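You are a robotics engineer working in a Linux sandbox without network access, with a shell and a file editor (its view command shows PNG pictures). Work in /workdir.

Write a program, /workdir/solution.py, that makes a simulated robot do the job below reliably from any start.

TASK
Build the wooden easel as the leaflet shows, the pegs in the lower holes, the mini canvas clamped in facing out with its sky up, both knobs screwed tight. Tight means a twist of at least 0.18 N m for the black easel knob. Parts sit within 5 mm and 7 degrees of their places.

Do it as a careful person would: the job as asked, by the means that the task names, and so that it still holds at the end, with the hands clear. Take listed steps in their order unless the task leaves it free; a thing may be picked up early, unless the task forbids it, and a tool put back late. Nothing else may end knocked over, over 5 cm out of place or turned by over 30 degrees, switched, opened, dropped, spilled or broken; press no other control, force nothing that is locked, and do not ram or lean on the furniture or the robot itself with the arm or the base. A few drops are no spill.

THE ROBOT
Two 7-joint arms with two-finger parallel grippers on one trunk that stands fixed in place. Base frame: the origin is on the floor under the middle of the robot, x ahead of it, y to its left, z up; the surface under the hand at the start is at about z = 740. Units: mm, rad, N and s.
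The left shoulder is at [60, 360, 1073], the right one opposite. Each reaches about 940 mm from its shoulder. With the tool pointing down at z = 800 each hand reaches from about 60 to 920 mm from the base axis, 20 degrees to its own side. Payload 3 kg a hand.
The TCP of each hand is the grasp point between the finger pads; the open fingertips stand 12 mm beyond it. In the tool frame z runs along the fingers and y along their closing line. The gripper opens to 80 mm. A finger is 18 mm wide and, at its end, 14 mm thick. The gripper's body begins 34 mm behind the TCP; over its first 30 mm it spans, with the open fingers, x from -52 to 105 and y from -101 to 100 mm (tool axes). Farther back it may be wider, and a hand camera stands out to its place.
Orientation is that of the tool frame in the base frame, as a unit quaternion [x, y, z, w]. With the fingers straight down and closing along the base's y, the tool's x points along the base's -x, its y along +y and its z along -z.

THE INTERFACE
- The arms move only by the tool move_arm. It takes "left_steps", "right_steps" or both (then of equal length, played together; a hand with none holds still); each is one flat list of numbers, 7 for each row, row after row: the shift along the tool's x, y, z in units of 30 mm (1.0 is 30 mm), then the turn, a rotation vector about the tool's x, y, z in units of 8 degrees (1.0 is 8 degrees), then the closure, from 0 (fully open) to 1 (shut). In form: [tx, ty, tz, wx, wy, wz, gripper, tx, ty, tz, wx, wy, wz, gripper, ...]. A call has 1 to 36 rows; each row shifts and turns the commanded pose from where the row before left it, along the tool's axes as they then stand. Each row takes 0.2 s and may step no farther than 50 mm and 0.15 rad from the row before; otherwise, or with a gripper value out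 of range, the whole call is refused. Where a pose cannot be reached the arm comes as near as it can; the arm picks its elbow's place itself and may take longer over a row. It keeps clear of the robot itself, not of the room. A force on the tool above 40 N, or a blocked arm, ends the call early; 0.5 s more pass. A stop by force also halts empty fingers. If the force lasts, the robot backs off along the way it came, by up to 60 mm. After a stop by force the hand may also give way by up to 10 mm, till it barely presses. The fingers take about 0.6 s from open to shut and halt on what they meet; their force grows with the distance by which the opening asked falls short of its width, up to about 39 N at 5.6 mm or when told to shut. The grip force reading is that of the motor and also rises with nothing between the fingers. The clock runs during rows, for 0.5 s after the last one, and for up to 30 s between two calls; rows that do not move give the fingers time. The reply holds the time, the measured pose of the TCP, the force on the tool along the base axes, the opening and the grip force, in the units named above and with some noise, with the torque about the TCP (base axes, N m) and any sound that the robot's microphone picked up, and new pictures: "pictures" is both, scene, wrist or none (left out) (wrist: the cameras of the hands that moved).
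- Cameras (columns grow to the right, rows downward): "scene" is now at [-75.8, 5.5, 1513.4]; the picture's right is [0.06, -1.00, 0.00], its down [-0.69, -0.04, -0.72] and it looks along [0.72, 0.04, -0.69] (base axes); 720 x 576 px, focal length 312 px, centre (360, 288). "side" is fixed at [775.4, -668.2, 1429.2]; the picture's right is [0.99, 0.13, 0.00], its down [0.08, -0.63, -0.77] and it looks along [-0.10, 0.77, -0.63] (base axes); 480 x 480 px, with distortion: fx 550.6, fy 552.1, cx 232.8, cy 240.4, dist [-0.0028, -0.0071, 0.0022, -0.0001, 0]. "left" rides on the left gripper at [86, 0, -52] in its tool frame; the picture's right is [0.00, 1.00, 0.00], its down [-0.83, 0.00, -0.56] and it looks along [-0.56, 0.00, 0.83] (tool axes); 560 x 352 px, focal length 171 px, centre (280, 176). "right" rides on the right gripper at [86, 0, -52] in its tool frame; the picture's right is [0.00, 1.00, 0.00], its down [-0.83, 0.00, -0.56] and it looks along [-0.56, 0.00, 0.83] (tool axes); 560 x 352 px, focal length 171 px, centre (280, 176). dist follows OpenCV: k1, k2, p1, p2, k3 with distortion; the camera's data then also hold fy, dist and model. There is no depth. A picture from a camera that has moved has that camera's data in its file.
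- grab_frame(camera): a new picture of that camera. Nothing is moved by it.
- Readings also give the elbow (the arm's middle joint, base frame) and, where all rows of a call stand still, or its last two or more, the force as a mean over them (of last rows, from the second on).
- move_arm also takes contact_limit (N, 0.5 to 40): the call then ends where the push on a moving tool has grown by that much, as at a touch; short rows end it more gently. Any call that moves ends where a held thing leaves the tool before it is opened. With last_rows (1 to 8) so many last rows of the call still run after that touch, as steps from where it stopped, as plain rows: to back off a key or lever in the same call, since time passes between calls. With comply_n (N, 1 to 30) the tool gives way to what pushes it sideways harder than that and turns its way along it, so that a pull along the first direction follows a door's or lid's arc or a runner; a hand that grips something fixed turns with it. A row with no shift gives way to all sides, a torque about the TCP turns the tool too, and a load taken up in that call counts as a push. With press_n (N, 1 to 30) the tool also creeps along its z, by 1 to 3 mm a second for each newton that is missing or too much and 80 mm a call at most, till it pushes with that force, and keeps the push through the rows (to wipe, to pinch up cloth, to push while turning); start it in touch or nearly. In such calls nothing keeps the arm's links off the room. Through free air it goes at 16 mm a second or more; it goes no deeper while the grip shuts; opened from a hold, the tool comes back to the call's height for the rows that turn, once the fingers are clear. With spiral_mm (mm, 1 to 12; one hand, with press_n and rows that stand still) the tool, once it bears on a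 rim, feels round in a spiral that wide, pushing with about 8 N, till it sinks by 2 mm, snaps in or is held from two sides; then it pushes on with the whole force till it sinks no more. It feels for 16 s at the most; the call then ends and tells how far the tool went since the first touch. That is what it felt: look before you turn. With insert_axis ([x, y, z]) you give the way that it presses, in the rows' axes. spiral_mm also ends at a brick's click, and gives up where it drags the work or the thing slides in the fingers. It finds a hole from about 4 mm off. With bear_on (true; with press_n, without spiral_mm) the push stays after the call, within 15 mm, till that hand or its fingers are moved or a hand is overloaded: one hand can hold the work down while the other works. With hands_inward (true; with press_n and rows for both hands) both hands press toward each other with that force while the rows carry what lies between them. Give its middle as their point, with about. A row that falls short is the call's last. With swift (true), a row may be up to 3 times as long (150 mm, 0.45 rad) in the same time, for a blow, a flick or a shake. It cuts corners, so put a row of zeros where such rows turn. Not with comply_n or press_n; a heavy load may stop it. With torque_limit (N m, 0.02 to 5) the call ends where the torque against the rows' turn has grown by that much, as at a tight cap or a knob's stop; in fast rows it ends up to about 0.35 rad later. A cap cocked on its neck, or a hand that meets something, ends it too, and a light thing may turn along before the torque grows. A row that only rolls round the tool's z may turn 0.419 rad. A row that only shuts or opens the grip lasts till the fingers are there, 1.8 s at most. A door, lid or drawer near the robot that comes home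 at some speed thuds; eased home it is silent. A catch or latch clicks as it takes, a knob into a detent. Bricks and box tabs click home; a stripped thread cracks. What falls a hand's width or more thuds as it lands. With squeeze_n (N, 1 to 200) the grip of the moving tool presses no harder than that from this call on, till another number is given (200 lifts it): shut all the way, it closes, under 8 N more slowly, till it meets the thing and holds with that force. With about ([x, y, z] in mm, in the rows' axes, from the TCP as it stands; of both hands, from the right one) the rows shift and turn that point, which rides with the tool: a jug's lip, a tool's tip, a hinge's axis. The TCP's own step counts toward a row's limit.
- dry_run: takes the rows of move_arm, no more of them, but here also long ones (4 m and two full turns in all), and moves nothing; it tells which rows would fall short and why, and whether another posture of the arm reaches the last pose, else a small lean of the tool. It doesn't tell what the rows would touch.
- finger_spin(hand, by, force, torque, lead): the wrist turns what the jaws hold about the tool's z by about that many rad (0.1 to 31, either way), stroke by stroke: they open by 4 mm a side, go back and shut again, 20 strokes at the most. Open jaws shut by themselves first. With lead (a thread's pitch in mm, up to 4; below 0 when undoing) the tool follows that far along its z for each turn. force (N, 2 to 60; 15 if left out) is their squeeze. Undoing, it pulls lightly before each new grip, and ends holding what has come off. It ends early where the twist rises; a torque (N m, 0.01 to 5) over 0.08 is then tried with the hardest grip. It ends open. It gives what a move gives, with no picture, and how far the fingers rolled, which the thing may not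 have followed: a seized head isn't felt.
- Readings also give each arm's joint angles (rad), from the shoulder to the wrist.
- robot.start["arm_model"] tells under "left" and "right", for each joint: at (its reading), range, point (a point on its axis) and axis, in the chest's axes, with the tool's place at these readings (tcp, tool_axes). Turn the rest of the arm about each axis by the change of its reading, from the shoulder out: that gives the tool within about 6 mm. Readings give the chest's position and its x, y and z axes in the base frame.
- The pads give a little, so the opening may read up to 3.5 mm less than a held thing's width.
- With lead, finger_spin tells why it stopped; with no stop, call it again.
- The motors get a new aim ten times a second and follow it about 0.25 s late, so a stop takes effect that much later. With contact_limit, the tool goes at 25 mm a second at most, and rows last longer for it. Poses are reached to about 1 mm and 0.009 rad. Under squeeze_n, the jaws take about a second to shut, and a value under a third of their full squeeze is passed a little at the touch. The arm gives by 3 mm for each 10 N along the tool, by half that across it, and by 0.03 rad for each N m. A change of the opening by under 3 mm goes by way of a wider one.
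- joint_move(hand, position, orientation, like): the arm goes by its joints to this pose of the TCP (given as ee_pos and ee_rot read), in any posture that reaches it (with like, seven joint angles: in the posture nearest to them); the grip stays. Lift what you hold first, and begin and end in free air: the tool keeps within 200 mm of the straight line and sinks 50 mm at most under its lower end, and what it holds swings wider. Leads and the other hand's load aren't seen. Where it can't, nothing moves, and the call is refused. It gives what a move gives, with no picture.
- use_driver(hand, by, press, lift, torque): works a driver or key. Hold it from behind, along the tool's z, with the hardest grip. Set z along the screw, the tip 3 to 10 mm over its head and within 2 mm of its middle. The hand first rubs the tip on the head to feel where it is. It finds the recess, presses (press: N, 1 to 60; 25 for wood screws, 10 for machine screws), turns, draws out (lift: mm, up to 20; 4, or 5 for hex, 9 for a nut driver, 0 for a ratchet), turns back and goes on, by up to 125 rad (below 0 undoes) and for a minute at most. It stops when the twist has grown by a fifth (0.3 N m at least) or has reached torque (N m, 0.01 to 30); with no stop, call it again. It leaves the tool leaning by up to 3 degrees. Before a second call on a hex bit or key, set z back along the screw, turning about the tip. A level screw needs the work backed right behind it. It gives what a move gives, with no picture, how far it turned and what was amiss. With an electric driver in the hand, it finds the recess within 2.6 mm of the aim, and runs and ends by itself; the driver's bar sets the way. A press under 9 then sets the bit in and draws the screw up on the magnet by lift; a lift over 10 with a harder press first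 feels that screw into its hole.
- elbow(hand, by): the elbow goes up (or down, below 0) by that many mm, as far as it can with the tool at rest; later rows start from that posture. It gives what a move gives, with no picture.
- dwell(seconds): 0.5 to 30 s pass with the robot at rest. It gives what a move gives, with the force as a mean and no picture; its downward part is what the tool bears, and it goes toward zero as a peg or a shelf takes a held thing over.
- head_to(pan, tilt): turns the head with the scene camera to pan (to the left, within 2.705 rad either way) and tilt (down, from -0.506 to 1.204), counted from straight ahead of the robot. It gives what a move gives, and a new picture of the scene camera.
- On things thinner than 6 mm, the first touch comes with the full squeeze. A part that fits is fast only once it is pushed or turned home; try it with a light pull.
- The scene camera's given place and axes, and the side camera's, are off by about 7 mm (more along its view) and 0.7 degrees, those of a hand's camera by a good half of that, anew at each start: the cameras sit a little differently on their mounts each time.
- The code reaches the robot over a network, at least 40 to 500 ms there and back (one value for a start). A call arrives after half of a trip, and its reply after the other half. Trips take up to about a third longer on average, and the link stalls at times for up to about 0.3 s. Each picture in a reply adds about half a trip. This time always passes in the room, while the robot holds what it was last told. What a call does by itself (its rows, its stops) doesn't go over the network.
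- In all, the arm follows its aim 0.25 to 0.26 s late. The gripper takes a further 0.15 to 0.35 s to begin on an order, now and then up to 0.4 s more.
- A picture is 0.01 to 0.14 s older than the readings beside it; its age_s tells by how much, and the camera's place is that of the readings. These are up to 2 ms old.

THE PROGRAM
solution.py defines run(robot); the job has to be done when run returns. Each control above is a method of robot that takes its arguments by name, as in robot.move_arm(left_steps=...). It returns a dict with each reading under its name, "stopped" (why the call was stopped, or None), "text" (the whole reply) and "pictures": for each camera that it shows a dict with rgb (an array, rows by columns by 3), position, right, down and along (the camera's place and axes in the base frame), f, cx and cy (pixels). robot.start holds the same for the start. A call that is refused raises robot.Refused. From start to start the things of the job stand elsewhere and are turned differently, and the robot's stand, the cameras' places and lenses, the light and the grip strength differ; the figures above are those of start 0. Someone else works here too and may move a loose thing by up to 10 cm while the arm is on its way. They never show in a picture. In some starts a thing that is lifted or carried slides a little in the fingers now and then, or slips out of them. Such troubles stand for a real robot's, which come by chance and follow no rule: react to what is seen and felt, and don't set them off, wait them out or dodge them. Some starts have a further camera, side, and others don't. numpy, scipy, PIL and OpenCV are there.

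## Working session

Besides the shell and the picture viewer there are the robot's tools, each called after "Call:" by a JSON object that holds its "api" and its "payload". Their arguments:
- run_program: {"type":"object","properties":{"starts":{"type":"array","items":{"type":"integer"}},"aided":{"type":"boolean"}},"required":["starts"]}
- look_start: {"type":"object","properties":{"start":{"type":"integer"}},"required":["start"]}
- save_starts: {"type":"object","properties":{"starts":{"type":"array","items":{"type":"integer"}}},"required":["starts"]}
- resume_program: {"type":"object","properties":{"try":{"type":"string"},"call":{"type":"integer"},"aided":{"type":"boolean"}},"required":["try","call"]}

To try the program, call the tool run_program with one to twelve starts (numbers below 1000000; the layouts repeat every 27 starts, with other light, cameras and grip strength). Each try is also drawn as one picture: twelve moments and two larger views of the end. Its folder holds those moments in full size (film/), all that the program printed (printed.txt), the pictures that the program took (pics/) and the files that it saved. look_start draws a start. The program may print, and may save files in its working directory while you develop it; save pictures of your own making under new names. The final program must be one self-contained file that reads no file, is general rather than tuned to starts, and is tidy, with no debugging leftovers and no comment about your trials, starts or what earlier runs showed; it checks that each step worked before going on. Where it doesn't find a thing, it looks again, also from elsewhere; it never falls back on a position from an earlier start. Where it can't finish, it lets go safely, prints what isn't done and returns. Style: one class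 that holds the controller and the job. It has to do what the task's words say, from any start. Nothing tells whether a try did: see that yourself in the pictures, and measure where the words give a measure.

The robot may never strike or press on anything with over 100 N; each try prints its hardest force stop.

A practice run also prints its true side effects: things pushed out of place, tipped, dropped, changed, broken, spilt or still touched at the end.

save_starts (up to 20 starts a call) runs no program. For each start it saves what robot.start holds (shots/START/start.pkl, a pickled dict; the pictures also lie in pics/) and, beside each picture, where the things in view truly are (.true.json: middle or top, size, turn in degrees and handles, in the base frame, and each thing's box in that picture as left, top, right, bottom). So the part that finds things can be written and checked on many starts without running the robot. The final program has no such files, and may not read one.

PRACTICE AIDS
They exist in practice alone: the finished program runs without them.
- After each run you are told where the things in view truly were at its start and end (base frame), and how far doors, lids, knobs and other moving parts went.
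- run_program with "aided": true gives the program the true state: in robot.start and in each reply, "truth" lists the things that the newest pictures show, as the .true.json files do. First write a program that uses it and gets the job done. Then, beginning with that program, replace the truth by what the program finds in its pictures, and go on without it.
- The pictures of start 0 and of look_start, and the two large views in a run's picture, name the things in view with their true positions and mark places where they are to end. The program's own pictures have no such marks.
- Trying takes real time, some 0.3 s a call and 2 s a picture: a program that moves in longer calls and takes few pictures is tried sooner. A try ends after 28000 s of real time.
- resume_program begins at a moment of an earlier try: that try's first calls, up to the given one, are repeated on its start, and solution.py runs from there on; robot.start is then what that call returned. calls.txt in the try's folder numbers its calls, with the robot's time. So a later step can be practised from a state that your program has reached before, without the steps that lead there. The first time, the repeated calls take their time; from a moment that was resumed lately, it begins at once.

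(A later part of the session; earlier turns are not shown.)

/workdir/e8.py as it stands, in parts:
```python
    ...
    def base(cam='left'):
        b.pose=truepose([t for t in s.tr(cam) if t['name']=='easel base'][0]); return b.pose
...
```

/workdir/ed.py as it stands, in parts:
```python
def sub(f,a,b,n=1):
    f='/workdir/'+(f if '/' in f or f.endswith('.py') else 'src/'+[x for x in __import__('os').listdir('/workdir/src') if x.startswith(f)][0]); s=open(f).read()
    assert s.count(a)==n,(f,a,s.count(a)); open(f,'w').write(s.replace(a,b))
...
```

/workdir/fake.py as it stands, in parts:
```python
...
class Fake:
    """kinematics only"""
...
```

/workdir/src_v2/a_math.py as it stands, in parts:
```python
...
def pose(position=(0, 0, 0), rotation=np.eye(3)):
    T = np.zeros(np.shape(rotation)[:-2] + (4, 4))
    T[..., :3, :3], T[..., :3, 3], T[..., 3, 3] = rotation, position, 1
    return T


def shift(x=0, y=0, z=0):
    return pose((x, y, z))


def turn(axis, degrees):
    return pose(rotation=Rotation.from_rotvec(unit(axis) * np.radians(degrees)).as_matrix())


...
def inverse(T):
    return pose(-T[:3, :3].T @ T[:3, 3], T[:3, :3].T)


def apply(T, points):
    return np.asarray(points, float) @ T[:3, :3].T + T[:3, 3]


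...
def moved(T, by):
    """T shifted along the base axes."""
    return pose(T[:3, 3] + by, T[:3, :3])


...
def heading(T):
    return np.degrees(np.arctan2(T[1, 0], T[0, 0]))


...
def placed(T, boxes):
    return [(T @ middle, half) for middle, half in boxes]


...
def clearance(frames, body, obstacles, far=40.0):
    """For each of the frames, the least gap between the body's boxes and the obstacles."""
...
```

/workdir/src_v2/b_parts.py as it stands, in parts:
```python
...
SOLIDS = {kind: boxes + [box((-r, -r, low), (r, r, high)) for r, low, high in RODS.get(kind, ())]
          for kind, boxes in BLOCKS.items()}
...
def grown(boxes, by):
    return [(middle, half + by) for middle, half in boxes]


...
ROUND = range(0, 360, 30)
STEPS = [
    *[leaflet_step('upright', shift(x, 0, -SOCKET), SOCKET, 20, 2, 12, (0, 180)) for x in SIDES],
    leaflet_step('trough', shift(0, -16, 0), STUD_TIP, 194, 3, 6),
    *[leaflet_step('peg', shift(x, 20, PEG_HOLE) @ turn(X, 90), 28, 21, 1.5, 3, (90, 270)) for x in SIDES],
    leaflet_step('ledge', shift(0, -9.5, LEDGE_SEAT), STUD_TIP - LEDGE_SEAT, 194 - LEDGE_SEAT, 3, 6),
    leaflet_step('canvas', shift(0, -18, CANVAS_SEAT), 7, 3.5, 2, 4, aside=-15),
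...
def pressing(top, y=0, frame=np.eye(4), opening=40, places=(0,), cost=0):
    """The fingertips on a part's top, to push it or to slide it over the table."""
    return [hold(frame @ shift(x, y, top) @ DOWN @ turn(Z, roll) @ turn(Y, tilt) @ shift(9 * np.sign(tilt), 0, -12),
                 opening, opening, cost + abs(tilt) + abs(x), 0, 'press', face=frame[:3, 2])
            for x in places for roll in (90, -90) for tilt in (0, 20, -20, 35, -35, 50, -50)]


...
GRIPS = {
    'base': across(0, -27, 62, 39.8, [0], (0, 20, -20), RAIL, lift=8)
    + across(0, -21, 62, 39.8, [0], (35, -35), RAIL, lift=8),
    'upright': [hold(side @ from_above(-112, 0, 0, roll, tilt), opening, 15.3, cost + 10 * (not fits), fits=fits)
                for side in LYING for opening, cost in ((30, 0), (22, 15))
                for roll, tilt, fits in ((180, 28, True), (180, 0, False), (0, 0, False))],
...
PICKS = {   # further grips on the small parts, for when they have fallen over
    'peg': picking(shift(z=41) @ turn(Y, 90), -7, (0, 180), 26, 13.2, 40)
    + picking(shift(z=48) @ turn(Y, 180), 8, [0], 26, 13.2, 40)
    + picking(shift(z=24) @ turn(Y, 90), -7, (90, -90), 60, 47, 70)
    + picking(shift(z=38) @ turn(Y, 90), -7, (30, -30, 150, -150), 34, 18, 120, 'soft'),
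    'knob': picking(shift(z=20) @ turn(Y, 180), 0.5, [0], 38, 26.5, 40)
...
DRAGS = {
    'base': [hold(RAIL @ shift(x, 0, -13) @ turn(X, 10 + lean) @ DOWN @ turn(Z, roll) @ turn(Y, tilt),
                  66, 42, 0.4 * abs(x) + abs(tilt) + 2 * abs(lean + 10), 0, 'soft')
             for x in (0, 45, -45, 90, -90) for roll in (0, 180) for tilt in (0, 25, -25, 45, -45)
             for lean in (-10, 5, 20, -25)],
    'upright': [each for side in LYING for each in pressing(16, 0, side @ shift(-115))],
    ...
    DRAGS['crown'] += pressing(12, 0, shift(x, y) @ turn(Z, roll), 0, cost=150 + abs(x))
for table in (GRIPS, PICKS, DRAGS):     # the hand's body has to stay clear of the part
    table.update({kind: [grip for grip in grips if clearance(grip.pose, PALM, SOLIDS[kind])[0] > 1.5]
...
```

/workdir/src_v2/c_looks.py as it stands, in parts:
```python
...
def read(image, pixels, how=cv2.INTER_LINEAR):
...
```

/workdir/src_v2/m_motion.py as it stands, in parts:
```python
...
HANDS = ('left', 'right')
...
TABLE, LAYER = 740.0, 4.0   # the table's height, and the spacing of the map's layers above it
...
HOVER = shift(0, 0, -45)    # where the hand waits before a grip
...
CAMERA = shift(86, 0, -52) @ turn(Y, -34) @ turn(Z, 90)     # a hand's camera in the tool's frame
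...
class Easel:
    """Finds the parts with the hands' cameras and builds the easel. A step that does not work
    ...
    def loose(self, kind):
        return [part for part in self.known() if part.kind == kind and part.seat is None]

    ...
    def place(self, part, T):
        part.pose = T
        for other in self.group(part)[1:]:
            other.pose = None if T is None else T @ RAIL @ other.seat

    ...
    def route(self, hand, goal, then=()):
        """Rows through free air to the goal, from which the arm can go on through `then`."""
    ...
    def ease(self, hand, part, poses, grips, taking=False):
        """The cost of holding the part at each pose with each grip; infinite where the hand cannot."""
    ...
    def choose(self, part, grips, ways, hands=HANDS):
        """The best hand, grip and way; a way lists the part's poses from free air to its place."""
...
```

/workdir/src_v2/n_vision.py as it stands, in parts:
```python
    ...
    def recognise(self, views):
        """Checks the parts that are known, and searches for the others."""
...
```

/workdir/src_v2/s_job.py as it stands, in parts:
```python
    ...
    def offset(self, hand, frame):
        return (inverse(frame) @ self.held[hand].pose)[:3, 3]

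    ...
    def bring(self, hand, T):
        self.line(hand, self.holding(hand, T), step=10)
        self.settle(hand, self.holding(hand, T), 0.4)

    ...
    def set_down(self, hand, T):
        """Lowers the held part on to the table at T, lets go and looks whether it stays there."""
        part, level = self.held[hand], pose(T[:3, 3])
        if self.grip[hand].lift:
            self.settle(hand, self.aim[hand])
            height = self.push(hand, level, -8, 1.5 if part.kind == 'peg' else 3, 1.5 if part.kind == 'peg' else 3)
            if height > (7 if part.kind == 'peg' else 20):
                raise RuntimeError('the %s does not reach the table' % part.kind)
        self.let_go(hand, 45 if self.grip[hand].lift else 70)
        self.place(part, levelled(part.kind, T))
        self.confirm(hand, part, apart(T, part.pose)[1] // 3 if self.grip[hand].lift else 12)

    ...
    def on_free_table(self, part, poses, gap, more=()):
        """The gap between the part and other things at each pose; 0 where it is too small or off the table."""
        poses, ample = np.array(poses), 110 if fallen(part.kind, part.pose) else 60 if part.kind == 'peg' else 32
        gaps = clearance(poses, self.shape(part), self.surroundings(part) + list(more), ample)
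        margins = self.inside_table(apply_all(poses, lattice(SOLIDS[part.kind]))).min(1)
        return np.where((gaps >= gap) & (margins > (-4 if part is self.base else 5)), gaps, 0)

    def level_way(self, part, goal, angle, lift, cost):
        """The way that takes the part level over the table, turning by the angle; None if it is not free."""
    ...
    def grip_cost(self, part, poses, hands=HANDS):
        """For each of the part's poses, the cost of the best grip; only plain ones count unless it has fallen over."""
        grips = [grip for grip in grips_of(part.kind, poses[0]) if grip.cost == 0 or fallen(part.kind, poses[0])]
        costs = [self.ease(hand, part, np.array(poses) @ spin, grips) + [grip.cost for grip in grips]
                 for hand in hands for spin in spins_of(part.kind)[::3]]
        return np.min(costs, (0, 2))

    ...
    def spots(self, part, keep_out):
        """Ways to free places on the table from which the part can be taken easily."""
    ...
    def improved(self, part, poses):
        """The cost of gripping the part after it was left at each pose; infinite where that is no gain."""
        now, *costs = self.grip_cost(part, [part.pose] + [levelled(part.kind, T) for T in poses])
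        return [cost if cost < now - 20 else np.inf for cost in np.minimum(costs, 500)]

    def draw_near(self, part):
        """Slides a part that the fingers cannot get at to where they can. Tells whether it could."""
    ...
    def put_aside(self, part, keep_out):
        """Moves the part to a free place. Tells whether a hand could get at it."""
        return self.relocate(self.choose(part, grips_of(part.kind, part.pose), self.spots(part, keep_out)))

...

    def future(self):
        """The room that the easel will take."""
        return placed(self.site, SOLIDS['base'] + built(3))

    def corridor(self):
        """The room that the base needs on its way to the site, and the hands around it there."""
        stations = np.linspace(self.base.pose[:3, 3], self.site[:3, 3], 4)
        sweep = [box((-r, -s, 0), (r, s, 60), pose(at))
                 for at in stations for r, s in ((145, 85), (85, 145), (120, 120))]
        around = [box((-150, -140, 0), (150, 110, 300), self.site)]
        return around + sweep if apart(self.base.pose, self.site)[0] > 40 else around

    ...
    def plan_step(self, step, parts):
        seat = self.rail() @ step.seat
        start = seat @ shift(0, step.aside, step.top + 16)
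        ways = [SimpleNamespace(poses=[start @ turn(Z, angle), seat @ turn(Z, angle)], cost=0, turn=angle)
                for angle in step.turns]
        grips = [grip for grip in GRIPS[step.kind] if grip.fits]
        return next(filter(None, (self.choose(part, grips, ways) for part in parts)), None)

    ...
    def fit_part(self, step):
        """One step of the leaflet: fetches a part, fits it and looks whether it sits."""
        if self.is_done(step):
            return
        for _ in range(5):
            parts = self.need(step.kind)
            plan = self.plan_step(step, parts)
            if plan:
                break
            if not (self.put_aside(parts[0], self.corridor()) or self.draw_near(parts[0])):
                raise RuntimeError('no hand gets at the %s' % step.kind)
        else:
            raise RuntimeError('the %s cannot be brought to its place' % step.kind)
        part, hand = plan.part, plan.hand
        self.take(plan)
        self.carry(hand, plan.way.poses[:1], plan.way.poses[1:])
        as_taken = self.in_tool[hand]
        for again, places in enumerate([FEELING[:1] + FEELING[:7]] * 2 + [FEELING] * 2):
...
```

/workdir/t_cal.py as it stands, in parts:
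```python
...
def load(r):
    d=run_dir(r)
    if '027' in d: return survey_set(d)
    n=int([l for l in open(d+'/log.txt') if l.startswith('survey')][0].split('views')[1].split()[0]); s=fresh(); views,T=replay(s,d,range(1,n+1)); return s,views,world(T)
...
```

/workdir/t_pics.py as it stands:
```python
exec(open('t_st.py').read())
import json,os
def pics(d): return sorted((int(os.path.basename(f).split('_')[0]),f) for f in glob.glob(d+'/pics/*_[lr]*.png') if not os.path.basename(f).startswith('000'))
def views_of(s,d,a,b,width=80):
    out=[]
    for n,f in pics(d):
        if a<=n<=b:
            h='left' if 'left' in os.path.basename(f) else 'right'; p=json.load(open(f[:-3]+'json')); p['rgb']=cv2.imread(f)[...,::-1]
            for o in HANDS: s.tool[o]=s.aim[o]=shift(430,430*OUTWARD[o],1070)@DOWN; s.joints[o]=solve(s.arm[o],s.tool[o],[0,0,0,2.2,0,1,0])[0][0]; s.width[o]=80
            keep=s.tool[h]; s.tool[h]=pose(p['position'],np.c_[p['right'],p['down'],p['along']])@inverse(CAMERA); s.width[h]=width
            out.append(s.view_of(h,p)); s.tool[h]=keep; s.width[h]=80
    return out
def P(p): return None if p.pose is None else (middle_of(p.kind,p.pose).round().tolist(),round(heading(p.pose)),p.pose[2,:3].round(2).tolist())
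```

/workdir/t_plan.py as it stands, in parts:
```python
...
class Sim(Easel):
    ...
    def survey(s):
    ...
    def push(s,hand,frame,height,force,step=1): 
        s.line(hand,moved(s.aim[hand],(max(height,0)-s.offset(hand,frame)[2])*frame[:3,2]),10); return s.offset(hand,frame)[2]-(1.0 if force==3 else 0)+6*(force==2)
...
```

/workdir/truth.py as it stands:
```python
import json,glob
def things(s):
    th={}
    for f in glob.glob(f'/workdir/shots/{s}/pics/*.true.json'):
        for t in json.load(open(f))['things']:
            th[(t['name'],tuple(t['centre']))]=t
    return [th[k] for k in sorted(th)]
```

```bash
cd /workdir && sed -n 1,310p src/b_parts.py | sed -n 95,260p; grep -n "def choose(" -B40 -A50 src/m_motion.py
```

```text
def slots(y, *heights):
    return [edge for x in SIDES for z in heights for edge in loop(square(17.5, x, y, z))]


EDGES = {
    'base': slab(240, 160, 16) + [apply(RAIL, edge) for edge in (
        profile(220, [(-20, -44.5), (20, -37.5), (20, 0), (-20, 0)])
        + loop(square(16.8, 60, 0, 0)) + loop(square(16.8, -60, 0, 0)))],
    'upright': loft(square(16, 0, 0, 0), square(16, 0, 0, 230), square(11, 0, 0, 236)) + [
        edge for y in (-8, 8) for z in (62, 84) for edge in circle(3.3, shift(0, y, z) @ turn(X, 90))],
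    'trough': slots(16, 0, 14) + profile(200, [
        (-34, 0), (34, 0), (34, 14), (-2, 14), (-2, 4), (-28.5, 4), (-28.5, 14), (-34, 14)]),
    'ledge': slots(9.5, 0, 16) + profile(220, [
        (-26.5, 0), (26.5, 0), (26.5, 16), (-18.5, 16), (-18.5, 23), (-26.5, 23)]),
    'clamp': slots(9.5, 7, 23) + profile(164, [
        (-26.5, 0), (-18.5, 0), (-18.5, 7), (26.5, 7), (26.5, 23), (-26.5, 23)]),
    'crown': slab(170, 24, 12) + [edge for x in SIDES for z in (0, 12) for edge in circle(4, shift(x, 0, z))],
    'canvas': slab(178, 16, 127),
    'block': slab(180, 40, 32) + circle(3.75, shift(-68, 0, 32)) + circle(3.75, shift(-23, 0, 32)),
    'stand': profile(120, [(-40, 0), (40, 0), (40, 12), (20, 12), (20, 34), (10, 34), (10, 12),
                           (-10, 12), (-10, 34), (-20, 34), (-20, 12), (-40, 12)]),
    'peg': [], 'knob': circle(3, shift(z=20)),
}


def edge_points(kind, eye, spacing):
    """Points on a part's edges, as seen from eye, with the edges' directions."""
    edges = list(EDGES[kind])
    for radius, low, high in RODS.get(kind, ()):
        toward = np.degrees(np.arctan2(eye[1], eye[0]))
        aside = np.degrees(np.arccos(min(1, radius / np.hypot(*eye[:2]))))
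        edges += [apply(turn(Z, toward + side * aside), [(radius, 0, low), (radius, 0, high)])
                  for side in (1, -1)]
        for z, faces in ((low, eye[2] < low), (high, eye[2] > high)):
            edges += [(a, b) for a, b in circle(radius, shift(z=z))
                      if faces or (a + b)[:2] @ eye[:2] > 2 * radius ** 2]
    start, end = np.array(edges, float).transpose(1, 0, 2)
    counts = np.ceil(np.linalg.norm(end - start, axis=1) / spacing).astype(int)
    edge = np.repeat(np.arange(len(counts)), counts)
    along = (np.arange(len(edge)) - (np.cumsum(counts) - counts)[edge] + 0.5) / counts[edge]
    return start[edge] + along[:, None] * (end - start)[edge], unit(end - start)[edge]


def lattice(boxes, counts=(2, 2, 2), inset=0.0):
    """Points spread through the boxes; by default their corners."""
    grid = np.array(list(itertools.product(*[np.linspace(-1, 1, n) for n in counts])))
    return np.concatenate([apply(middle, grid * np.maximum(half - inset, 0)) for middle, half in boxes])


def filling(kind):
    """Points spread evenly through a part."""
    corners = lattice(CORES[kind])
    points = np.random.default_rng(0).uniform(corners.min(0), corners.max(0), (1000, 3))
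    return points[point_gaps(points, CORES[kind]).min(1) < 0][:200]


def grown(boxes, by):
    return [(middle, half + by) for middle, half in boxes]


def above(boxes, height):
    """Those of the boxes that reach above the height."""
    return [(middle, half) for middle, half in boxes if middle[2, 3] + np.abs(middle[2, :3]) @ half > height]


def hidden(eye, points, boxes):
    """Whether one of the boxes lies between the eye and each of the points."""
    blocked = np.zeros(len(points), bool)
    for middle, half in boxes:
        origin = (eye - middle[:3, 3]) @ middle[:3, :3]
        rays = middle[:3, :3].T @ (points - eye).T + 1e-9
        first, second = (-half - origin)[:, None] / rays, (half - origin)[:, None] / rays
        enter, leave = np.minimum(first, second).max(0), np.maximum(first, second).min(0)
        blocked |= (enter < leave) & (enter < 1) & (enter > 0)
    return blocked


# ---------------------------------------------------------------- the leaflet's steps

def leaflet_step(kind, seat, top, gate, feel, force, turns=(0,), aside=0):
    """A part's seat in the rail's frame. Along the seat's z, the part may first touch at the height
    top and is caught below the height gate; feel is the spacing of the search for that opening."""
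    return SimpleNamespace(kind=kind, seat=seat, top=top, gate=gate, feel=feel, force=force,
                           turns=turns, aside=aside)


ROUND = range(0, 360, 30)
STEPS = [
    *[leaflet_step('upright', shift(x, 0, -SOCKET), SOCKET, 20, 2, 12, (0, 180)) for x in SIDES],
    leaflet_step('trough', shift(0, -16, 0), STUD_TIP, 194, 3, 6),
    *[leaflet_step('peg', shift(x, 20, PEG_HOLE) @ turn(X, 90), 28, 21, 1.5, 3, (90, 270)) for x in SIDES],
    leaflet_step('ledge', shift(0, -9.5, LEDGE_SEAT), STUD_TIP - LEDGE_SEAT, 194 - LEDGE_SEAT, 3, 6),
    leaflet_step('canvas', shift(0, -18, CANVAS_SEAT), 7, 3.5, 2, 4, aside=-15),
    leaflet_step('clamp', shift(0, -9.5, CLAMP_SEAT), STUD_TIP - 7 - CLAMP_SEAT, 12, 3, 6),
    leaflet_step('crown', shift(0, 0, CROWN_SEAT), STUD_TIP - CROWN_SEAT, 17, 1.3, 6, (0, 180)),
    *[leaflet_step('knob', shift(x, 0, KNOB_SEAT), STUD_TIP - KNOB_SEAT, 8.5, 1.3, 3, ROUND) for x in SIDES],
]
for number, each in enumerate(STEPS):
    each.number = number
PLAY = {    # how much fitted parts may be off their seats, along and about their own axes
    'upright': ((0, 0, 0), (0.5, 0.5, 0)), 'peg': ((0.3, 0.3, 3), (1, 1, 0)),
    'canvas': ((2.5, 1, 0.5), (0.5, 0.2, 0.3)),
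    **dict.fromkeys(('trough', 'ledge', 'clamp', 'crown', 'knob'), ((1.2, 1.2, 0.7), (0.5, 0.2, 0.4)))}
FEELING = [(0, 0)] + [(r * np.cos(a), r * np.sin(a)) for r, n in ((1, 6), (2, 12))
                      for a in np.arange(n) * 2 * np.pi / n - np.pi / 2]


def built(count):
    """The boxes, in the base's frame, of the parts that so many steps put on it."""
    return [solid for step in STEPS[:count] for solid in placed(RAIL @ step.seat, SOLIDS[step.kind])]


# ---------------------------------------------------------------- ways to take hold of the parts

def hold(pose, opening, width, cost, lift=45, mode='firm', fits=True, slack=np.eye(4), face=Z):
    """The tool's pose in a part's frame. fits tells whether the part may be fitted from this grip,
    slack how the part gives way as the fingers close, and face on which of its sides they press."""
    return SimpleNamespace(pose=pose, opening=opening, width=width, cost=cost + 6 * apart(slack, np.eye(4))[1],
                           lift=lift, mode=mode, fits=fits, slack=slack, face=face)


def from_above(x, y, floor, roll, tilt):
    """The tool, tilted about its closing line, with its fingertips just above the floor."""
    depth = 12 * np.cos(np.radians(tilt)) + 9 * abs(np.sin(np.radians(tilt)))
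    return shift(x, y, floor + depth + 1.4) @ DOWN @ turn(Z, roll) @ turn(Y, tilt)


def across(y, floor, opening, width, places, tilts, frame=np.eye(4), **more):
    """Grips across a part's width, at places along its length."""
    return [hold(frame @ from_above(x, y, floor, roll, tilt), opening, width, 0.6 * abs(x) + abs(tilt), **more)
            for x in places for roll in (0, 180) for tilt in tilts]


def picking(frame, floor, rolls, opening, width, cost, mode='firm'):
    """Grips on a small part that has fallen over; the farther from its axis, the less handy."""
    poses = [frame @ from_above(0, 0, floor + 0.8, roll, tilt)
             for roll in rolls for tilt in (-28, -18, 0, 25, 45, 60)]
    return [hold(T, opening, width, cost + np.degrees(np.arccos(-0.999 * T[2, 2])), 45, mode, False) for T in poses]


def pressing(top, y=0, frame=np.eye(4), opening=40, places=(0,), cost=0):
    """The fingertips on a part's top, to push it or to slide it over the table."""
    return [hold(frame @ shift(x, y, top) @ DOWN @ turn(Z, roll) @ turn(Y, tilt) @ shift(9 * np.sign(tilt), 0, -12),
                 opening, opening, cost + abs(tilt) + abs(x), 0, 'press', face=frame[:3, 2])
            for x in places for roll in (90, -90) for tilt in (0, 20, -20, 35, -35, 50, -50)]


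LYING = [turn(Z, roll) @ shift(-8, 0, 0) @ turn(Y, 90) for roll in (0, 90, 180, 270)]   # an upright's sides
GRIPS = {
    'base': across(0, -27, 62, 39.8, [0], (0, 20, -20), RAIL, lift=8)
    + across(0, -21, 62, 39.8, [0], (35, -35), RAIL, lift=8),
    'upright': [hold(side @ from_above(-112, 0, 0, roll, tilt), opening, 15.3, cost + 10 * (not fits), fits=fits)
                for side in LYING for opening, cost in ((30, 0), (22, 15))
                for roll, tilt, fits in ((180, 28, True), (180, 0, False), (0, 0, False))],
    'trough': across(-31.2, 4, 17, 5.3, (0, 20, -20), (0, 15, -15)),
    'ledge': across(-22.5, 16, 18, 8.8, (0, 20, -20), (0, 15, -15)),
    'clamp': across(0, 6, 64, 52.6, (0, 20, -20), (0, 15, -15, 30, -30)),
    'crown': across(0, 0, 38, 22.9, (0, 30, -30), (0, 20, -20, 35, -35)),
    'canvas': across(0, 107, 34, 15.7, (0, 30, -30), (0, 20, -20, 35, -35, 50, -50)) + [
        grip for lean in (8, -8) for grip in across(0, 107, 58, 15.7, [0], (0, 20, -20), slack=turn(X, lean))],
    'peg': [hold(shift(z=42) @ DOWN @ turn(Y, tilt), 26, 13.2, abs(tilt))
            for tilt in (0, 15, -15, 30, -30, -40, 45, 55, 65, 75)],
    'knob': [hold(shift(z=16) @ DOWN, 40, 26.5, 0)] + [
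        hold(shift(z=13) @ DOWN @ turn(Y, tilt) @ shift(z=-6), 38, 26.5, 40 + abs(tilt), fits=False)
305-            gaps[:, openings == opening] = np.min(
306-                [clearance(alike, body, obstacles, 10), clearance(alike @ HOVER, body, obstacles, 10),
307-                 8 * clearance(alike, body, TABLETOP, 2)], 0).reshape(len(poses), -1)
308-        costs = np.where(gaps > 1, 4 * np.maximum(10 - gaps, 0), np.inf)
309-        free = np.isfinite(costs)
310-        if free.any():
311-            Q, room = self.postures(hand, tools[free])
312-            hovers = np.repeat(tools[free] @ HOVER, Q.shape[1], 0)
313-            Q, reached = solve(self.arm[hand], hovers, Q.reshape(-1, 7), 6)
314-            room = np.minimum(room, np.where(reached, joint_room(self.arm[hand], Q), -1).reshape(room.shape)).max(1)
315-            costs[free] += np.where(room > 0.05, 150 * np.maximum(0.35 - room, 0), np.inf)
316-        return costs
317-
318-    def slide(self, hand, path, but=()):
319-        """In imagination: runs the hand through the poses. Tells whether it can, without touching."""
320-        track, possible = self.follow(hand, [path], self.joints[hand])[1:]
321-        body, obstacles = PALM + finger_boxes(self.width[hand]), self.obstacles(hand, but)
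322-        gaps = clearance([self.aim[hand], *path], body, obstacles, 3)
323-        self.aim[hand], self.tool[hand], self.joints[hand] = path[-1], path[-1], track[0, -1]
324-        return possible[0] and gaps.min() > min(1, gaps[0] - 0.5)
325-
326-    def glide(self, hand, tools, *but):
327-        """In imagination: goes through free air to the first pose and straight on through the others."""
328-        path = self.route(hand, tools[0], tools[1:])
329-        return path and self.slide(hand, path + through(tools, 15, 5), but)
330-
331-    def rehearse(self, plan):
332-        trial, hand, grip = self.imagine(), plan.hand, plan.grip
333-        at = plan.part.pose @ plan.spin @ grip.slack @ grip.pose
334-        trial.opening[hand] = trial.width[hand] = grip.opening
335-        if not trial.glide(hand, [at @ HOVER, at, moved(at, grip.lift * Z)], plan.part):
336-            return False
337-        trial.held[hand], trial.in_tool[hand], trial.width[hand] = plan.part, inverse(grip.pose), grip.width
338-        tools = [T @ grip.pose for T in plan.way.poses]
339-        if grip.mode != 'press' or len(tools) == 1:
340-            return trial.glide(hand, tools, plan.part)
341-        slides = trial.glide(hand, tools + [moved(tools[-1], 15 * Z) @ shift(z=-70)], plan.part)
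342-        trial.held[hand] = None
343-        return slides and trial.way_out(hand)
344-
345:    def choose(self, part, grips, ways, hands=HANDS):
346-        """The best hand, grip and way; a way lists the part's poses from free air to its place."""
347-        if not grips or not ways:
348-            return None
349-        spins, plans = spins_of(part.kind)[:None if grips[0].lift else 1], []
350-        for hand in hands:
351-            taking = self.ease(hand, part, part.pose @ spins, grips, True)
352-            taking += [grip.cost + 20 * self.failed.count((hand, id(grip))) for grip in grips]
353-            best = [i for i in np.argsort(taking.min(0))[:max(10, 400 // len(ways))] if taking[:, i].min() < np.inf]
354-            if best:
355-                placing = self.ease(hand, part, [way.poses[-1] for way in ways], [grips[i] for i in best])
356-                plans += [SimpleNamespace(part=part, hand=hand, grip=grips[i], way=way, spin=spins[k],
357-                                          cost=taking[k, i] + cost + way.cost)
358-                          for way, costs in zip(ways, placing) for i, cost in zip(best, costs)
359-                          for k in np.nonzero(taking[:, i] + cost < np.inf)[0]]
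360-        plans.sort(key=lambda plan: plan.cost)
361-        return next(filter(self.rehearse, plans[:8] + plans[8::len(plans) // 20 + 1]), None)
```

```bash
cd /workdir && cat > t_cv.py <<'E'
exec(open('t_pics.py').read())
for d in sys.argv[1:]:
    print(d)
    out=[]
    for n,f in pics(d):
        p=json.load(open(f[:-3]+'json'))
        T=pose(p['position'],np.c_[p['right'],p['down'],p['along']])@inverse(CAMERA)
        if 'right' in os.path.basename(f) and n<330 and T[2,3]<960: out.append('%d:%s h%.0f'%(n,T[:3,3].round(1).tolist(),heading(T@turn(Z,90))))
    print('\n'.join(out))
E
python t_cv.py runs/047_start257 runs/047_start252 runs/047_start250 runs/044_start230 2>&1 | cut -c1-80 | paste - - - | column -t -s $'\t' | head -70; ls runs/047_start257 runs/047_start257/film
```

```text
runs/047_start257:
calls.txt
film
film.png
pics
printed.txt
solution.py

runs/047_start257/film:
00_0s.png
01_33s.png
02_112s.png
03_164s.png
04_242s.png
05_391s.png
06_537s.png
07_834s.png
08_980s.png
09_1153s.png
10_1421s.png
11_1613s.pngbash: column: command not found
```

```bash
cd /workdir && export OMP_NUM_THREADS=1 OPENBLAS_NUM_THREADS=1; python t_cv.py runs/047_start257 runs/047_start252 runs/047_start250 runs/044_start230 2>&1 | cut -c1-80 | paste - - - | head -70; sed -n 95,215p runs/047_start257/calls.txt | awk '{printf "%s:%s:%s ", $1,$2,substr($4,1,4)}'; ls runs/047_start257/pics | grep png | awk -F_ '$1>100 && $1<230' | tr '\n' ' '
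```

```text
runs/047_start257	42:[679.9, -79.6, 938.0] h180	46:[802.5, -130.6, 952.6] h-90
49:[820.6, -380.7, 952.2] h-90	53:[638.7, -344.8, 956.6] h-180	128:[786.7, -270.7, 918.4] h-172
134:[786.6, -269.7, 872.7] h-172	143:[599.6, -421.2, 906.4] h90	150:[880.5, -299.8, 819.3] h120
166:[690.7, -220.2, 821.5] h-0	173:[598.6, -422.2, 904.9] h90	182:[599.6, -422.2, 860.5] h90
194:[598.1, -422.3, 905.0] h90	229:[660.3, -62.4, 939.4] h180	232:[783.2, -113.7, 952.6] h-90
235:[803.6, -364.0, 953.9] h-90	238:[620.1, -328.1, 958.0] h-180	runs/047_start252
41:[679.2, -76.2, 939.2] h180	45:[800.9, -129.9, 950.6] h-90	49:[819.0, -380.4, 952.7] h-90
53:[639.0, -343.2, 955.8] h-180	126:[757.5, -27.8, 827.3] h-180	136:[766.0, -27.5, 783.4] h-180
149:[626.3, -8.6, 828.4] h0	157:[851.2, -263.3, 916.5] h6	164:[850.8, -262.8, 873.0] h6
173:[628.2, -438.3, 904.4] h90	180:[869.4, -81.5, 814.7] h105	198:[749.6, -310.2, 816.4] h0
205:[630.0, -439.1, 905.8] h90	212:[631.0, -436.7, 860.5] h90	224:[631.4, -437.0, 905.2] h89
259:[661.0, -59.8, 940.2] h180	262:[782.0, -112.9, 953.3] h-90	265:[804.0, -362.3, 953.6] h-90
268:[621.0, -325.7, 958.3] h-180	runs/047_start250	39:[679.0, -78.6, 938.9] h180
43:[800.4, -129.0, 951.2] h-90	47:[821.3, -379.5, 952.3] h-90	51:[639.1, -344.7, 956.5] h180
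114:[660.2, -59.7, 938.7] h-180	117:[781.5, -112.0, 952.3] h-90	120:[801.1, -363.2, 951.9] h-90
124:[620.9, -328.0, 956.6] h-180	183:[759.1, -270.1, 918.1] h16	192:[757.9, -271.9, 873.8] h16
201:[538.1, -259.8, 907.0] h-0	207:[536.5, -260.5, 904.5] h-0	215:[537.1, -259.4, 861.5] h0
227:[536.2, -258.7, 907.1] h-0	261:[680.4, -112.8, 938.5] h180	264:[802.1, -164.6, 952.1] h-90
271:[641.8, -379.3, 957.2] h-180	299:[678.6, -268.4, 827.1] h90	314:[689.6, -420.5, 827.0] h-179
321:[908.9, -251.2, 813.6] h-75	runs/044_start230	39:[679.5, -79.2, 938.1] h180
43:[800.6, -130.2, 952.6] h-90	46:[822.2, -381.9, 952.2] h-90	50:[640.0, -344.9, 958.3] h-180
130:[776.9, -241.0, 918.7] h8	137:[781.5, -242.3, 871.6] h8	147:[629.1, -422.1, 903.7] h-90
155:[875.6, -304.9, 812.6] h-61	173:[692.4, -210.4, 814.8] h-180	180:[628.2, -420.1, 906.6] h-90
188:[629.9, -421.5, 861.0] h-90	198:[781.7, -242.6, 918.7] h8	303:[782.4, -113.8, 955.4] h-90
306:[800.4, -364.5, 953.0] h-90	309:[620.6, -328.9, 956.2] h-180	
95:219.2:move 96:220.8:move 97:221.2:grab 98:226.3:move 99:227.9:move 100:242.2:move 101:243.8:move 102:244.2:grab 103:245.8:move 104:246.9:move 105:249.4:move 106:250.6:move 107:252.1:move 108:252.5:grab 109:254.9:move 110:259.2:move 111:260.7:move 112:265.1:move 113:266.5:move 114:268.4:move 115:269.8:move 116:270.2:grab 117:272.7:move 118:274.3:move 119:289.9:move 120:291.4:move 121:291.9:grab 122:293.3:move 123:294.4:move 124:297.0:move 125:298.1:move 126:299.2:move 127:300.4:move 128:301.9:move 129:304.1:move 130:308.9:move 131:310.4:move 132:317.9:move 133:319.7:move 134:321.6:move 135:323.0:move 136:323.4:grab 137:329.7:move 138:331.2:move 139:338.5:join 140:341.0:move 141:342.5:move 142:343.0:grab 143:344.4:move 144:345.5:move 145:348.1:move 146:349.2:move 147:350.4:move 148:351.5:move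 149:353.2:move 150:353.7:grab 151:356.1:move 152:360.3:move 153:361.9:move 154:365.0:move 155:369.3:move 156:370.8:move 157:375.3:move 158:376.8:move 159:378.6:move 160:379.9:move 161:380.3:grab 162:382.8:move 163:384.4:move 164:386.2:move 165:387.9:move 166:388.3:grab 167:390.9:move 168:392.6:move 169:393.1:grab 170:396.9:move 171:398.5:move 172:398.9:grab 173:402.6:move 174:404.1:move 175:404.6:grab 176:407.7:move 177:409.3:move 178:409.7:grab 179:413.2:move 180:415.5:move 181:415.9:grab 182:420.2:move 183:421.7:move 184:423.4:join 185:425.4:move 186:427.0:move 187:427.4:grab 188:429.9:move 189:431.6:move 190:432.0:grab 191:435.8:move 192:437.4:move 193:437.8:grab 194:441.3:move 195:442.9:move 196:443.3:grab 197:445.7:move 198:447.3:move 199:447.7:grab 200:451.1:move 201:452.8:move 202:453.2:grab 203:457.4:move 204:459.0:move 205:466.5:move 206:468.1:move 207:468.6:grab 208:470.0:move 209:471.1:move 210:472.3:move 211:473.4:move 212:476.0:move 213:477.1:move 214:478.2:move 215:479.4:move 103_left.png 109_left.png 116_left.png 122_left.png 128_right.png 134_right.png 143_right.png 150_right.png 166_right.png 173_right.png 182_right.png 194_right.png 199_left.png 203_left.png 206_left.png 209_left.png 212_left.png 216_left.png 222_right.png 225_right.png 229_right.png 
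```

```bash
cd /workdir && export OMP_NUM_THREADS=1 OPENBLAS_NUM_THREADS=1; cat > t_sv.py <<'E'
exec(open('t_pics.py').read())
d=sys.argv[1]; n=int(d.split('start')[1]); s=Easel(Fake(n%27)); V=views_of(s,d,1,int(sys.argv[2])); s.surveys=1; s.recognise(V)
st,c=s.loose('stand'),s.loose('canvas')
print(n,len(V),'stand',[(p.pose[:3,3].round(1).tolist(),round(heading(p.pose),1)) for p in st],'canvas',[(p.pose[:3,3].round(1).tolist(),round(heading(p.pose),1)) for p in c],'seen',[(inverse(p.pose)@c[0].pose)[:3,3].round(1) for p in st])
s.robot=None; pickle.dump(s.__dict__,open('v/sv%d.pkl'%n,'wb'))
E
(timeout 100 python t_sv.py runs/047_start257 53 & timeout 100 python t_sv.py runs/047_start252 53; wait; timeout 100 python t_sv.py runs/047_start250 51 & timeout 100 python t_sv.py runs/044_start230 50; wait) 2>&1 | tail; grep -n "def imagine" -A16 src/m_motion.py; grep -n "def place" -A16 src/*.py
```

```text
257 12 stand [([783.0, -240.7, 740.0], np.float64(-81.9))] canvas [([782.9, -240.7, 752.0], np.float64(-82.0))] seen [array([ 0.1, -0.1, 12. ])]
252 12 stand [([850.9, -264.1, 740.0], np.float64(-83.7))] canvas [([851.0, -263.9, 752.0], np.float64(-84.0))] seen [array([-0.1,  0.1, 12. ])]
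250 12 stand [([759.8, -271.0, 740.0], np.float64(-74.0))] canvas [([759.8, -270.2, 752.0], np.float64(-74.0))] seen [array([-0.7,  0.3, 12. ])]
230 12 stand [([782.9, -241.3, 740.0], np.float64(-81.9))] canvas [([782.7, -241.2, 752.0], np.float64(-81.9))] seen [array([-0.1, -0.1, 12. ])]
290:    def imagine(self, more_room=()):
291-        """A copy of the controller to plan with."""
292-        trial = copy.copy(self)
293-        for name in ('aim', 'tool', 'joints', 'opening', 'width', 'held', 'in_tool'):
294-            setattr(trial, name, dict(getattr(self, name)))
295-        trial.room, trial.reserve = self.room + list(more_room), 0.06
296-        return trial
297-
298-    def ease(self, hand, part, poses, grips, taking=False):
299-        """The cost of holding the part at each pose with each grip; infinite where the hand cannot."""
300-        tools = np.array(poses)[:, None] @ np.array([grip.slack @ grip.pose if taking else grip.pose for grip in grips])
301-        openings = np.array([grip.opening for grip in grips])
302-        obstacles, gaps = self.obstacles(hand, [part]), np.zeros(tools.shape[:2])
303-        for opening in set(openings):
304-            body, alike = PALM + finger_boxes(opening), tools[:, openings == opening]
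305-            gaps[:, openings == opening] = np.min(
306-                [clearance(alike, body, obstacles, 10), clearance(alike @ HOVER, body, obstacles, 10),
src/a_math.py:114:def placed(T, boxes):
src/a_math.py-115-    return [(T @ middle, half) for middle, half in boxes]
src/a_math.py-116-
src/a_math.py-117-
src/a_math.py-118-def box_gaps(A, a, B, b):
src/a_math.py-119-    """Gaps between pairs of boxes along their best separating axis."""
src/a_math.py-120-    R = np.einsum('nji,njk->nik', A[:, :3, :3], B[:, :3, :3])
src/a_math.py-121-    t = np.einsum('nji,nj->ni', A[:, :3, :3], B[:, :3, 3] - A[:, :3, 3])
src/a_math.py-122-    own = np.broadcast_to(np.eye(3), R.shape)
src/a_math.py-123-    other = R.transpose(0, 2, 1)
src/a_math.py-124-    crossed = np.cross(own[:, :, None], other[:, None]).reshape(-1, 9, 3)
src/a_math.py-125-    axes = np.concatenate([own, other, crossed], 1)
src/a_math.py-126-    length = np.linalg.norm(axes, axis=2)
src/a_math.py-127-    gaps = (np.abs(axes @ t[..., None]) - np.abs(axes) @ a[..., None]
src/a_math.py-128-            - np.abs(axes @ R) @ b[..., None])[..., 0]
src/a_math.py-129-    return np.where(length > 1e-3, gaps / np.maximum(length, 1e-3), -np.inf).max(1)
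src/a_math.py-130-
--
src/m_motion.py:126:    def place(self, part, T):
src/m_motion.py-127-        part.pose = T
src/m_motion.py-128-        for other in self.group(part)[1:]:
src/m_motion.py-129-            other.pose = None if T is None else T @ RAIL @ other.seat
src/m_motion.py-130-
src/m_motion.py-131-    def shape(self, part):
src/m_motion.py-132-        return SOLIDS[part.kind] + [solid for other in self.group(part)[1:]
src/m_motion.py-133-                                    for solid in placed(RAIL @ other.seat, SOLIDS[other.kind])]
src/m_motion.py-134-
src/m_motion.py-135-    def solids(self, parts, shapes=SOLIDS):
src/m_motion.py-136-        return [solid for part in parts for solid in placed(part.pose, shapes[part.kind])]
src/m_motion.py-137-
src/m_motion.py-138-    def surroundings(self, part):
src/m_motion.py-139-        return self.room + self.solids(self.known(self.group(part)))
src/m_motion.py-140-
src/m_motion.py-141-    def obstacles(self, hand, but=()):
src/m_motion.py-142-        """Everything on the table that the hand does not hold, and the other arm."""
```

```bash
cd /workdir && export OMP_NUM_THREADS=1 OPENBLAS_NUM_THREADS=1; cat ed.py; python - <<'E'
exec(open('ed.py').read())
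sub('s_job','''            height = self.push(hand, level, -8, 1.5 if part.kind == 'peg' else 3, 1.5 if part.kind == 'peg' else 3)
            if height > (7 if part.kind == 'peg' else 20):
                raise RuntimeError('the %s does not reach the table' % part.kind)
''','''            gently, too_high = (1.5, 7) if part.kind == 'peg' else (3, 20)
            asides = [2, -2, 4, -4] * (part.kind == 'canvas')       # it may have to feel for its slot
            while self.push(hand, level, -8, gently, gently) > too_high:
                if not asides:
                    raise RuntimeError('the %s does not reach the table' % part.kind)
                self.push(hand, level, self.offset(hand, level)[2] + 8, 8, 4)
                self.bring(hand, T @ shift(0, asides.pop(0), self.offset(hand, level)[2]))
''')
E
cat > t_257.py <<'E'
exec(open('t_plan.py').read().split("if __name__")[0])
s=Sim(14); s.survey(); s.failed=[]
old=load=pickle.load(open('v/sv257.pkl','rb')); s.room,s.outline=old['room'],old['outline']
s.site=shift(614,-10,TABLE)@turn(Z,-89); s.place(s.base,s.site)
for st in STEPS[:5]:
    p=s.loose(st.kind)[0]; p.seat,p.step=st.seat,st; s.place(s.base,s.base.pose)
c=s.loose('canvas')[0]; c.pose=shift(628,-420,TABLE)@turn(Z,180)
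l=s.loose('ledge')[0]; l.pose=shift(783,-12,TABLE)@turn(Z,-94)
s.robot=None; pickle.dump(s.__dict__,open('v/s257.pkl','wb'))
for h in HANDS:
    g=GRIPS['ledge']; print(h,'grip',s.ease(h,l,[l.pose],g,True).min(),'drag',np.sort(s.ease(h,l,[l.pose],DRAGS['ledge'],True).ravel())[:6])
goals=[moved(l.pose,apply(turn(Z,a),d*X)) for d in (30,60,100,150,200) for a in ROUND]
free=s.on_free_table(l,goals,15); gl=[g for g,f in zip(goals,free) if f]
print('now',s.grip_cost(l,[l.pose]),[(g[:2,3].round().tolist(),round(c)) for g,c in zip(gl,s.improved(l,gl)) if c<np.inf])
t=time.time(); print('step',s.plan_step(STEPS[5],[l])); ways=s.spots(l,s.corridor()); print('spots',len(ways),s.choose(l,GRIPS['ledge'],ways),time.time()-t)
E
(timeout 150 python t_257.py 2>&1 | cut -c1-700 & timeout 200 python t_plan.py 7 | cut -c1-400; wait)
```

```text
def sub(f,a,b,n=1):
    f='/workdir/'+(f if '/' in f or f.endswith('.py') else 'src/'+[x for x in __import__('os').listdir('/workdir/src') if x.startswith(f)][0]); s=open(f).read()
    assert s.count(a)==n,(f,a,s.count(a)); open(f,'w').write(s.replace(a,b))
def swap(f,start,end,new):
    """replace from start up to (not including) end"""
    f='/workdir/'+(f if '/' in f or f.endswith('.py') else 'src/'+[x for x in __import__('os').listdir('/workdir/src') if x.startswith(f)][0]); s=open(f).read()
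    assert s.count(start)==1,(f,start,s.count(start)); i=s.index(start); j=s.index(end,i+1) if end else len(s); open(f,'w').write(s[:i]+new+s[j:])
left grip inf drag [inf inf inf inf inf inf]
right grip inf drag [inf inf inf inf inf inf]
now [inf] [([813.0, -12.0], 500), ([809.0, 3.0], 500), ([798.0, 14.0], 500), ([783.0, 18.0], 500), ([768.0, 14.0], 500), ([757.0, 3.0], 500), ([753.0, -12.0], 500), ([757.0, -27.0], 500), ([768.0, -38.0], 500), ([783.0, -42.0], 500), ([798.0, -38.0], 500), ([809.0, -27.0], 500), ([813.0, 40.0], 500), ([783.0, 48.0], 500), ([753.0, 40.0], 500)]
step None
spots 4 None 3.52925443649292
7 ok cpu 71 t 883 short 0 room 0.06 uprL0>660,580,0 uprL10>660,520,0 basL0>609,-10,-89 canR0>540,-280,-90 pegR45>660,-200,-45 canR0>761,-271,-74 uprL0 uprL0 troL0 pegR0 pegR0 ledL0 canR0 claL0 croLp35>803,232,-100 croL0 knoR0 knoR0
```

```bash
cd /workdir && export OMP_NUM_THREADS=1 OPENBLAS_NUM_THREADS=1; python - <<'E'
exec(open('ed.py').read())
sub('b_parts','''for table in (GRIPS, PICKS, DRAGS):''','''for kind, top, y, end in (('trough', 14, 6, 88), ('ledge', 16, 0, 95), ('clamp', 23, 0, 40)):     # behind the easel
    for x, roll in itertools.product((-end, end), range(0, 180, 30)):
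        DRAGS[kind] += pressing(top, 0, shift(x, y) @ turn(Z, roll), 0, cost=150)
for table in (GRIPS, PICKS, DRAGS):''')
E
cat > t_257.py <<'E'
exec(open('t_plan.py').read().split("if __name__")[0])
def scene(kind,x,y,a):
    s=Sim(14); s.survey(); s.failed=[]
    old=pickle.load(open('v/sv257.pkl','rb')); s.room,s.outline=old['room'],old['outline']
    s.site=shift(614,-10,TABLE)@turn(Z,-89); s.place(s.base,s.site); n=[st.kind for st in STEPS].index(kind)
    for st in STEPS[:n]:
        p=s.loose(st.kind)[0]; p.seat,p.step=st.seat,st; s.place(s.base,s.base.pose)
    l=s.loose(kind)[0]; l.pose=shift(x,y,TABLE)@turn(Z,a); return s,l,STEPS[n]
for arg in sys.argv[1:]:
    kind,x,y,a=arg.split(','); s,l,st=scene(kind,int(x),int(y),int(a)); t=time.time()
    print(arg,[(h,np.sort(s.ease(h,l,[l.pose],DRAGS[kind],True).ravel())[:3].round()) for h in HANDS],flush=True)
    try: s.fit_part(st); out='ok'
    except RuntimeError as e: out=str(e)
    print('  ',out,s.log,'room %.2f cpu %.0f'%(s.robot.least,time.time()-t),flush=True)
E
(timeout 100 python t_257.py ledge,783,-12,-94 ledge,760,20,-80 2>&1 | cut -c1-400 & timeout 100 python t_257.py trough,780,0,-90 clamp,770,-10,-90 crown,770,0,-90 2>&1| cut -c1-400; wait); sed -n 40,93p src/b_parts.py
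```

```text
trough,780,0,-90 [('left', array([15., 23., 30.])), ('right', array([inf, inf, inf]))]
   no hand gets at the trough ['troLp200>796,-29,-89'] room 0.44 cpu 9
clamp,770,-10,-90 [('left', array([inf, inf, inf])), ('right', array([inf, inf, inf]))]
   no hand gets at the clamp [] room 0.44 cpu 4
crown,770,0,-90 [('left', array([36., inf, inf])), ('right', array([inf, inf, inf]))]
   ok ['croLp278>770,200,-89', 'croL0'] room 0.44 cpu 7
ledge,783,-12,-94 [('left', array([27., inf, inf])), ('right', array([inf, inf, inf]))]
   no hand gets at the ledge [] room 0.44 cpu 5
ledge,760,20,-80 [('left', array([ 0.,  0., 12.])), ('right', array([inf, inf, inf]))]
   the ledge cannot be brought to its place ['ledLp185>775,45,-80', 'ledLp185>749,30,-80', 'ledLp170>764,56,-80', 'ledLp170>794,56,-80', 'ledLp170>764,56,-80'] room 0.28 cpu 31

def bulk(kind):
    """The largest box of a part."""
    return max(CORES[kind], key=lambda solid: solid[1].prod())


def middle_of(kind, T):
    return (T @ bulk(kind)[0])[..., :3, 3]


def lowest(kind, T):
    """The height of the part's lowest point."""
    rods = [box((-r, 0, low), (r, 0, high), turn(Z, angle))
            for r, low, high in RODS.get(kind, ()) for angle in range(0, 180, 15)]
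    return apply(T, lattice(BLOCKS[kind] + rods))[:, 2].min()


def grounded(kind, T, point):
    """T shifted so that the part stands on the floor with its middle over the point."""
    return moved(T, point - np.r_[middle_of(kind, T)[:2], lowest(kind, T)])


def levelled(kind, T):
    """The pose that the part tips into from T, on a level floor."""
    up = np.round(T[2, :3] / np.abs(T[2, :3]).max() / 1.999)
    tip = Rotation.align_vectors([Z], [T[:3, :3] @ up])[0].as_matrix()
    return grounded(kind, pose(rotation=tip) @ T, np.r_[middle_of(kind, T)[:2], lowest(kind, T)])


def loop(points):
    points = np.array(points, float)
    return list(zip(points, np.roll(points, -1, 0)))


def loft(*loops):
    """The edges of polygons with equally many corners, and those that join them."""
    joins = [pair for a, b in zip(loops, loops[1:]) for pair in zip(np.array(a), np.array(b))]
    return sum(map(loop, loops), joins)


def profile(length, corners):
    return loft(*[[(x, y, z) for y, z in corners] for x in (-length / 2, length / 2)])


def slab(length, width, height):
    return profile(length, [(-width / 2, 0), (width / 2, 0), (width / 2, height), (-width / 2, height)])


def square(size, x, y, z):
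    return [(x + a * size / 2, y + b * size / 2, z) for a, b in ((1, 1), (-1, 1), (-1, -1), (1, -1))]


def circle(radius, frame):
    angles = np.arange(12) * np.pi / 6
```

```bash
cd /workdir && export OMP_NUM_THREADS=1 OPENBLAS_NUM_THREADS=1; python - <<'E'
exec(open('ed.py').read())
sub('s_job','''    def future(self):''','''    def make_way(self, part):
        """Clears the lane along which a part behind the easel can be slid out. Tells whether it moved anything."""
        if not (part.kind in DRAGS and part.pose[0, 3] > self.site[0, 3] and abs((part.pose - self.site)[1, 3]) < 120):
            return False
        lane = [solid for y in (0, 130, 260) for solid in placed(moved(part.pose, y * Y), SOLIDS[part.kind])]
        return any(self.put_aside(other, self.corridor() + grown(lane, 15))
                   for kind in ('ledge', 'clamp', 'crown') for other in self.loose(kind)
                   if other is not part and clearance(other.pose, SOLIDS[kind], lane)[0] < 15)

    def future(self):''')
sub('s_job','''            if not (self.put_aside(parts[0], self.corridor()) or self.draw_near(parts[0])):''','''            if not (self.put_aside(parts[0], self.corridor()) or self.make_way(parts[0]) or self.draw_near(parts[0])):''')
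E
(timeout 110 python t_257.py ledge,783,-12,-94 ledge,760,20,-80 2>&1 | cut -c1-400 & timeout 110 python t_257.py trough,780,0,-90 2>&1| cut -c1-400; wait); awk 'length>120' src/*.py
```

```text
trough,780,0,-90 [('left', array([15., 23., 30.])), ('right', array([inf, inf, inf]))]
   ok ['claL0>600,280,-90', 'troLp200>796,150,-89', 'troL12>630,440,180', 'troL0'] room 0.35 cpu 19
ledge,783,-12,-94 [('left', array([27., inf, inf])), ('right', array([inf, inf, inf]))]
   no hand gets at the ledge ['claL0>600,260,-90'] room 0.44 cpu 14
ledge,760,20,-80 [('left', array([ 0.,  0., 12.])), ('right', array([inf, inf, inf]))]
   ok ['claL0>600,260,-90', 'ledLp185>760,170,-80', 'ledL0'] room 0.44 cpu 14
```

```bash
cd /workdir && export OMP_NUM_THREADS=1 OPENBLAS_NUM_THREADS=1; python - <<'E'
exec(open('ed.py').read())
sub('b_parts','''for kind, top, y, end in (('trough', 14, 6, 88), ('ledge', 16, 0, 95), ('clamp', 23, 0, 40)):     # behind the easel
    for x, roll in itertools.product((-end, end), range(0, 180, 30)):
        DRAGS[kind] += pressing(top, 0, shift(x, y) @ turn(Z, roll), 0, cost=150)
''','''for kind, top, end, ys in (('trough', 14, 90, (8, 22)), ('ledge', 16, 100, (-5, 15))):     # behind the easel, its end
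    for x, y, roll in itertools.product((-end, end), ys, range(0, 180, 20)):
        DRAGS[kind] += pressing(top, 0, shift(x, y) @ turn(Z, roll), 0, cost=150)
''')
E
cat >> t_257.py <<'E'
    if out!='ok':
        goals=[moved(l.pose,apply(turn(Z,a),d*X)) for d in (30,60,100,150,200) for a in ROUND]
        gl=[g for g,f in zip(goals,s.on_free_table(l,goals,15)) if f]; ways=[w for g in gl if (w:=s.level_way(l,g,0,0,0))]
        print([w.poses[-1][:2,3].round().tolist() for w in ways])
        e=s.ease('left',l,[l.pose],DRAGS[kind],True).ravel()
        for i in np.argsort(e)[:5]:
            if e[i]<np.inf:
                g=DRAGS[kind][i]; at=l.pose@g.pose; print(round(e[i]),at[:3,3].round(),at[:3,2].round(2),at[:3,0].round(2),'route',s.route('left',at@HOVER,[at]) is not None,np.isfinite(s.ease('left',l,[w.poses[-1] for w in ways],[g])).sum())
E
(timeout 110 python t_257.py ledge,783,-12,-94 2>&1 | cut -c1-400 & timeout 110 python t_257.py ledge,770,-10,88 2>&1| cut -c1-400; wait); awk 'length>120' src/*.py
```

```text
ledge,783,-12,-94 [('left', array([0., 0., 0.])), ('right', array([inf, inf, inf]))]
   ok ['claL0>600,260,-90', 'ledLp200>783,188,-94', 'ledL0'] room 0.30 cpu 17
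ledge,770,-10,88 [('left', array([0., 0., 1.])), ('right', array([inf, inf, inf]))]
   ok ['claL0>600,260,-90', 'ledLp200>744,4,88', 'ledLp200>744,205,88', 'ledL0'] room 0.23 cpu 17
```

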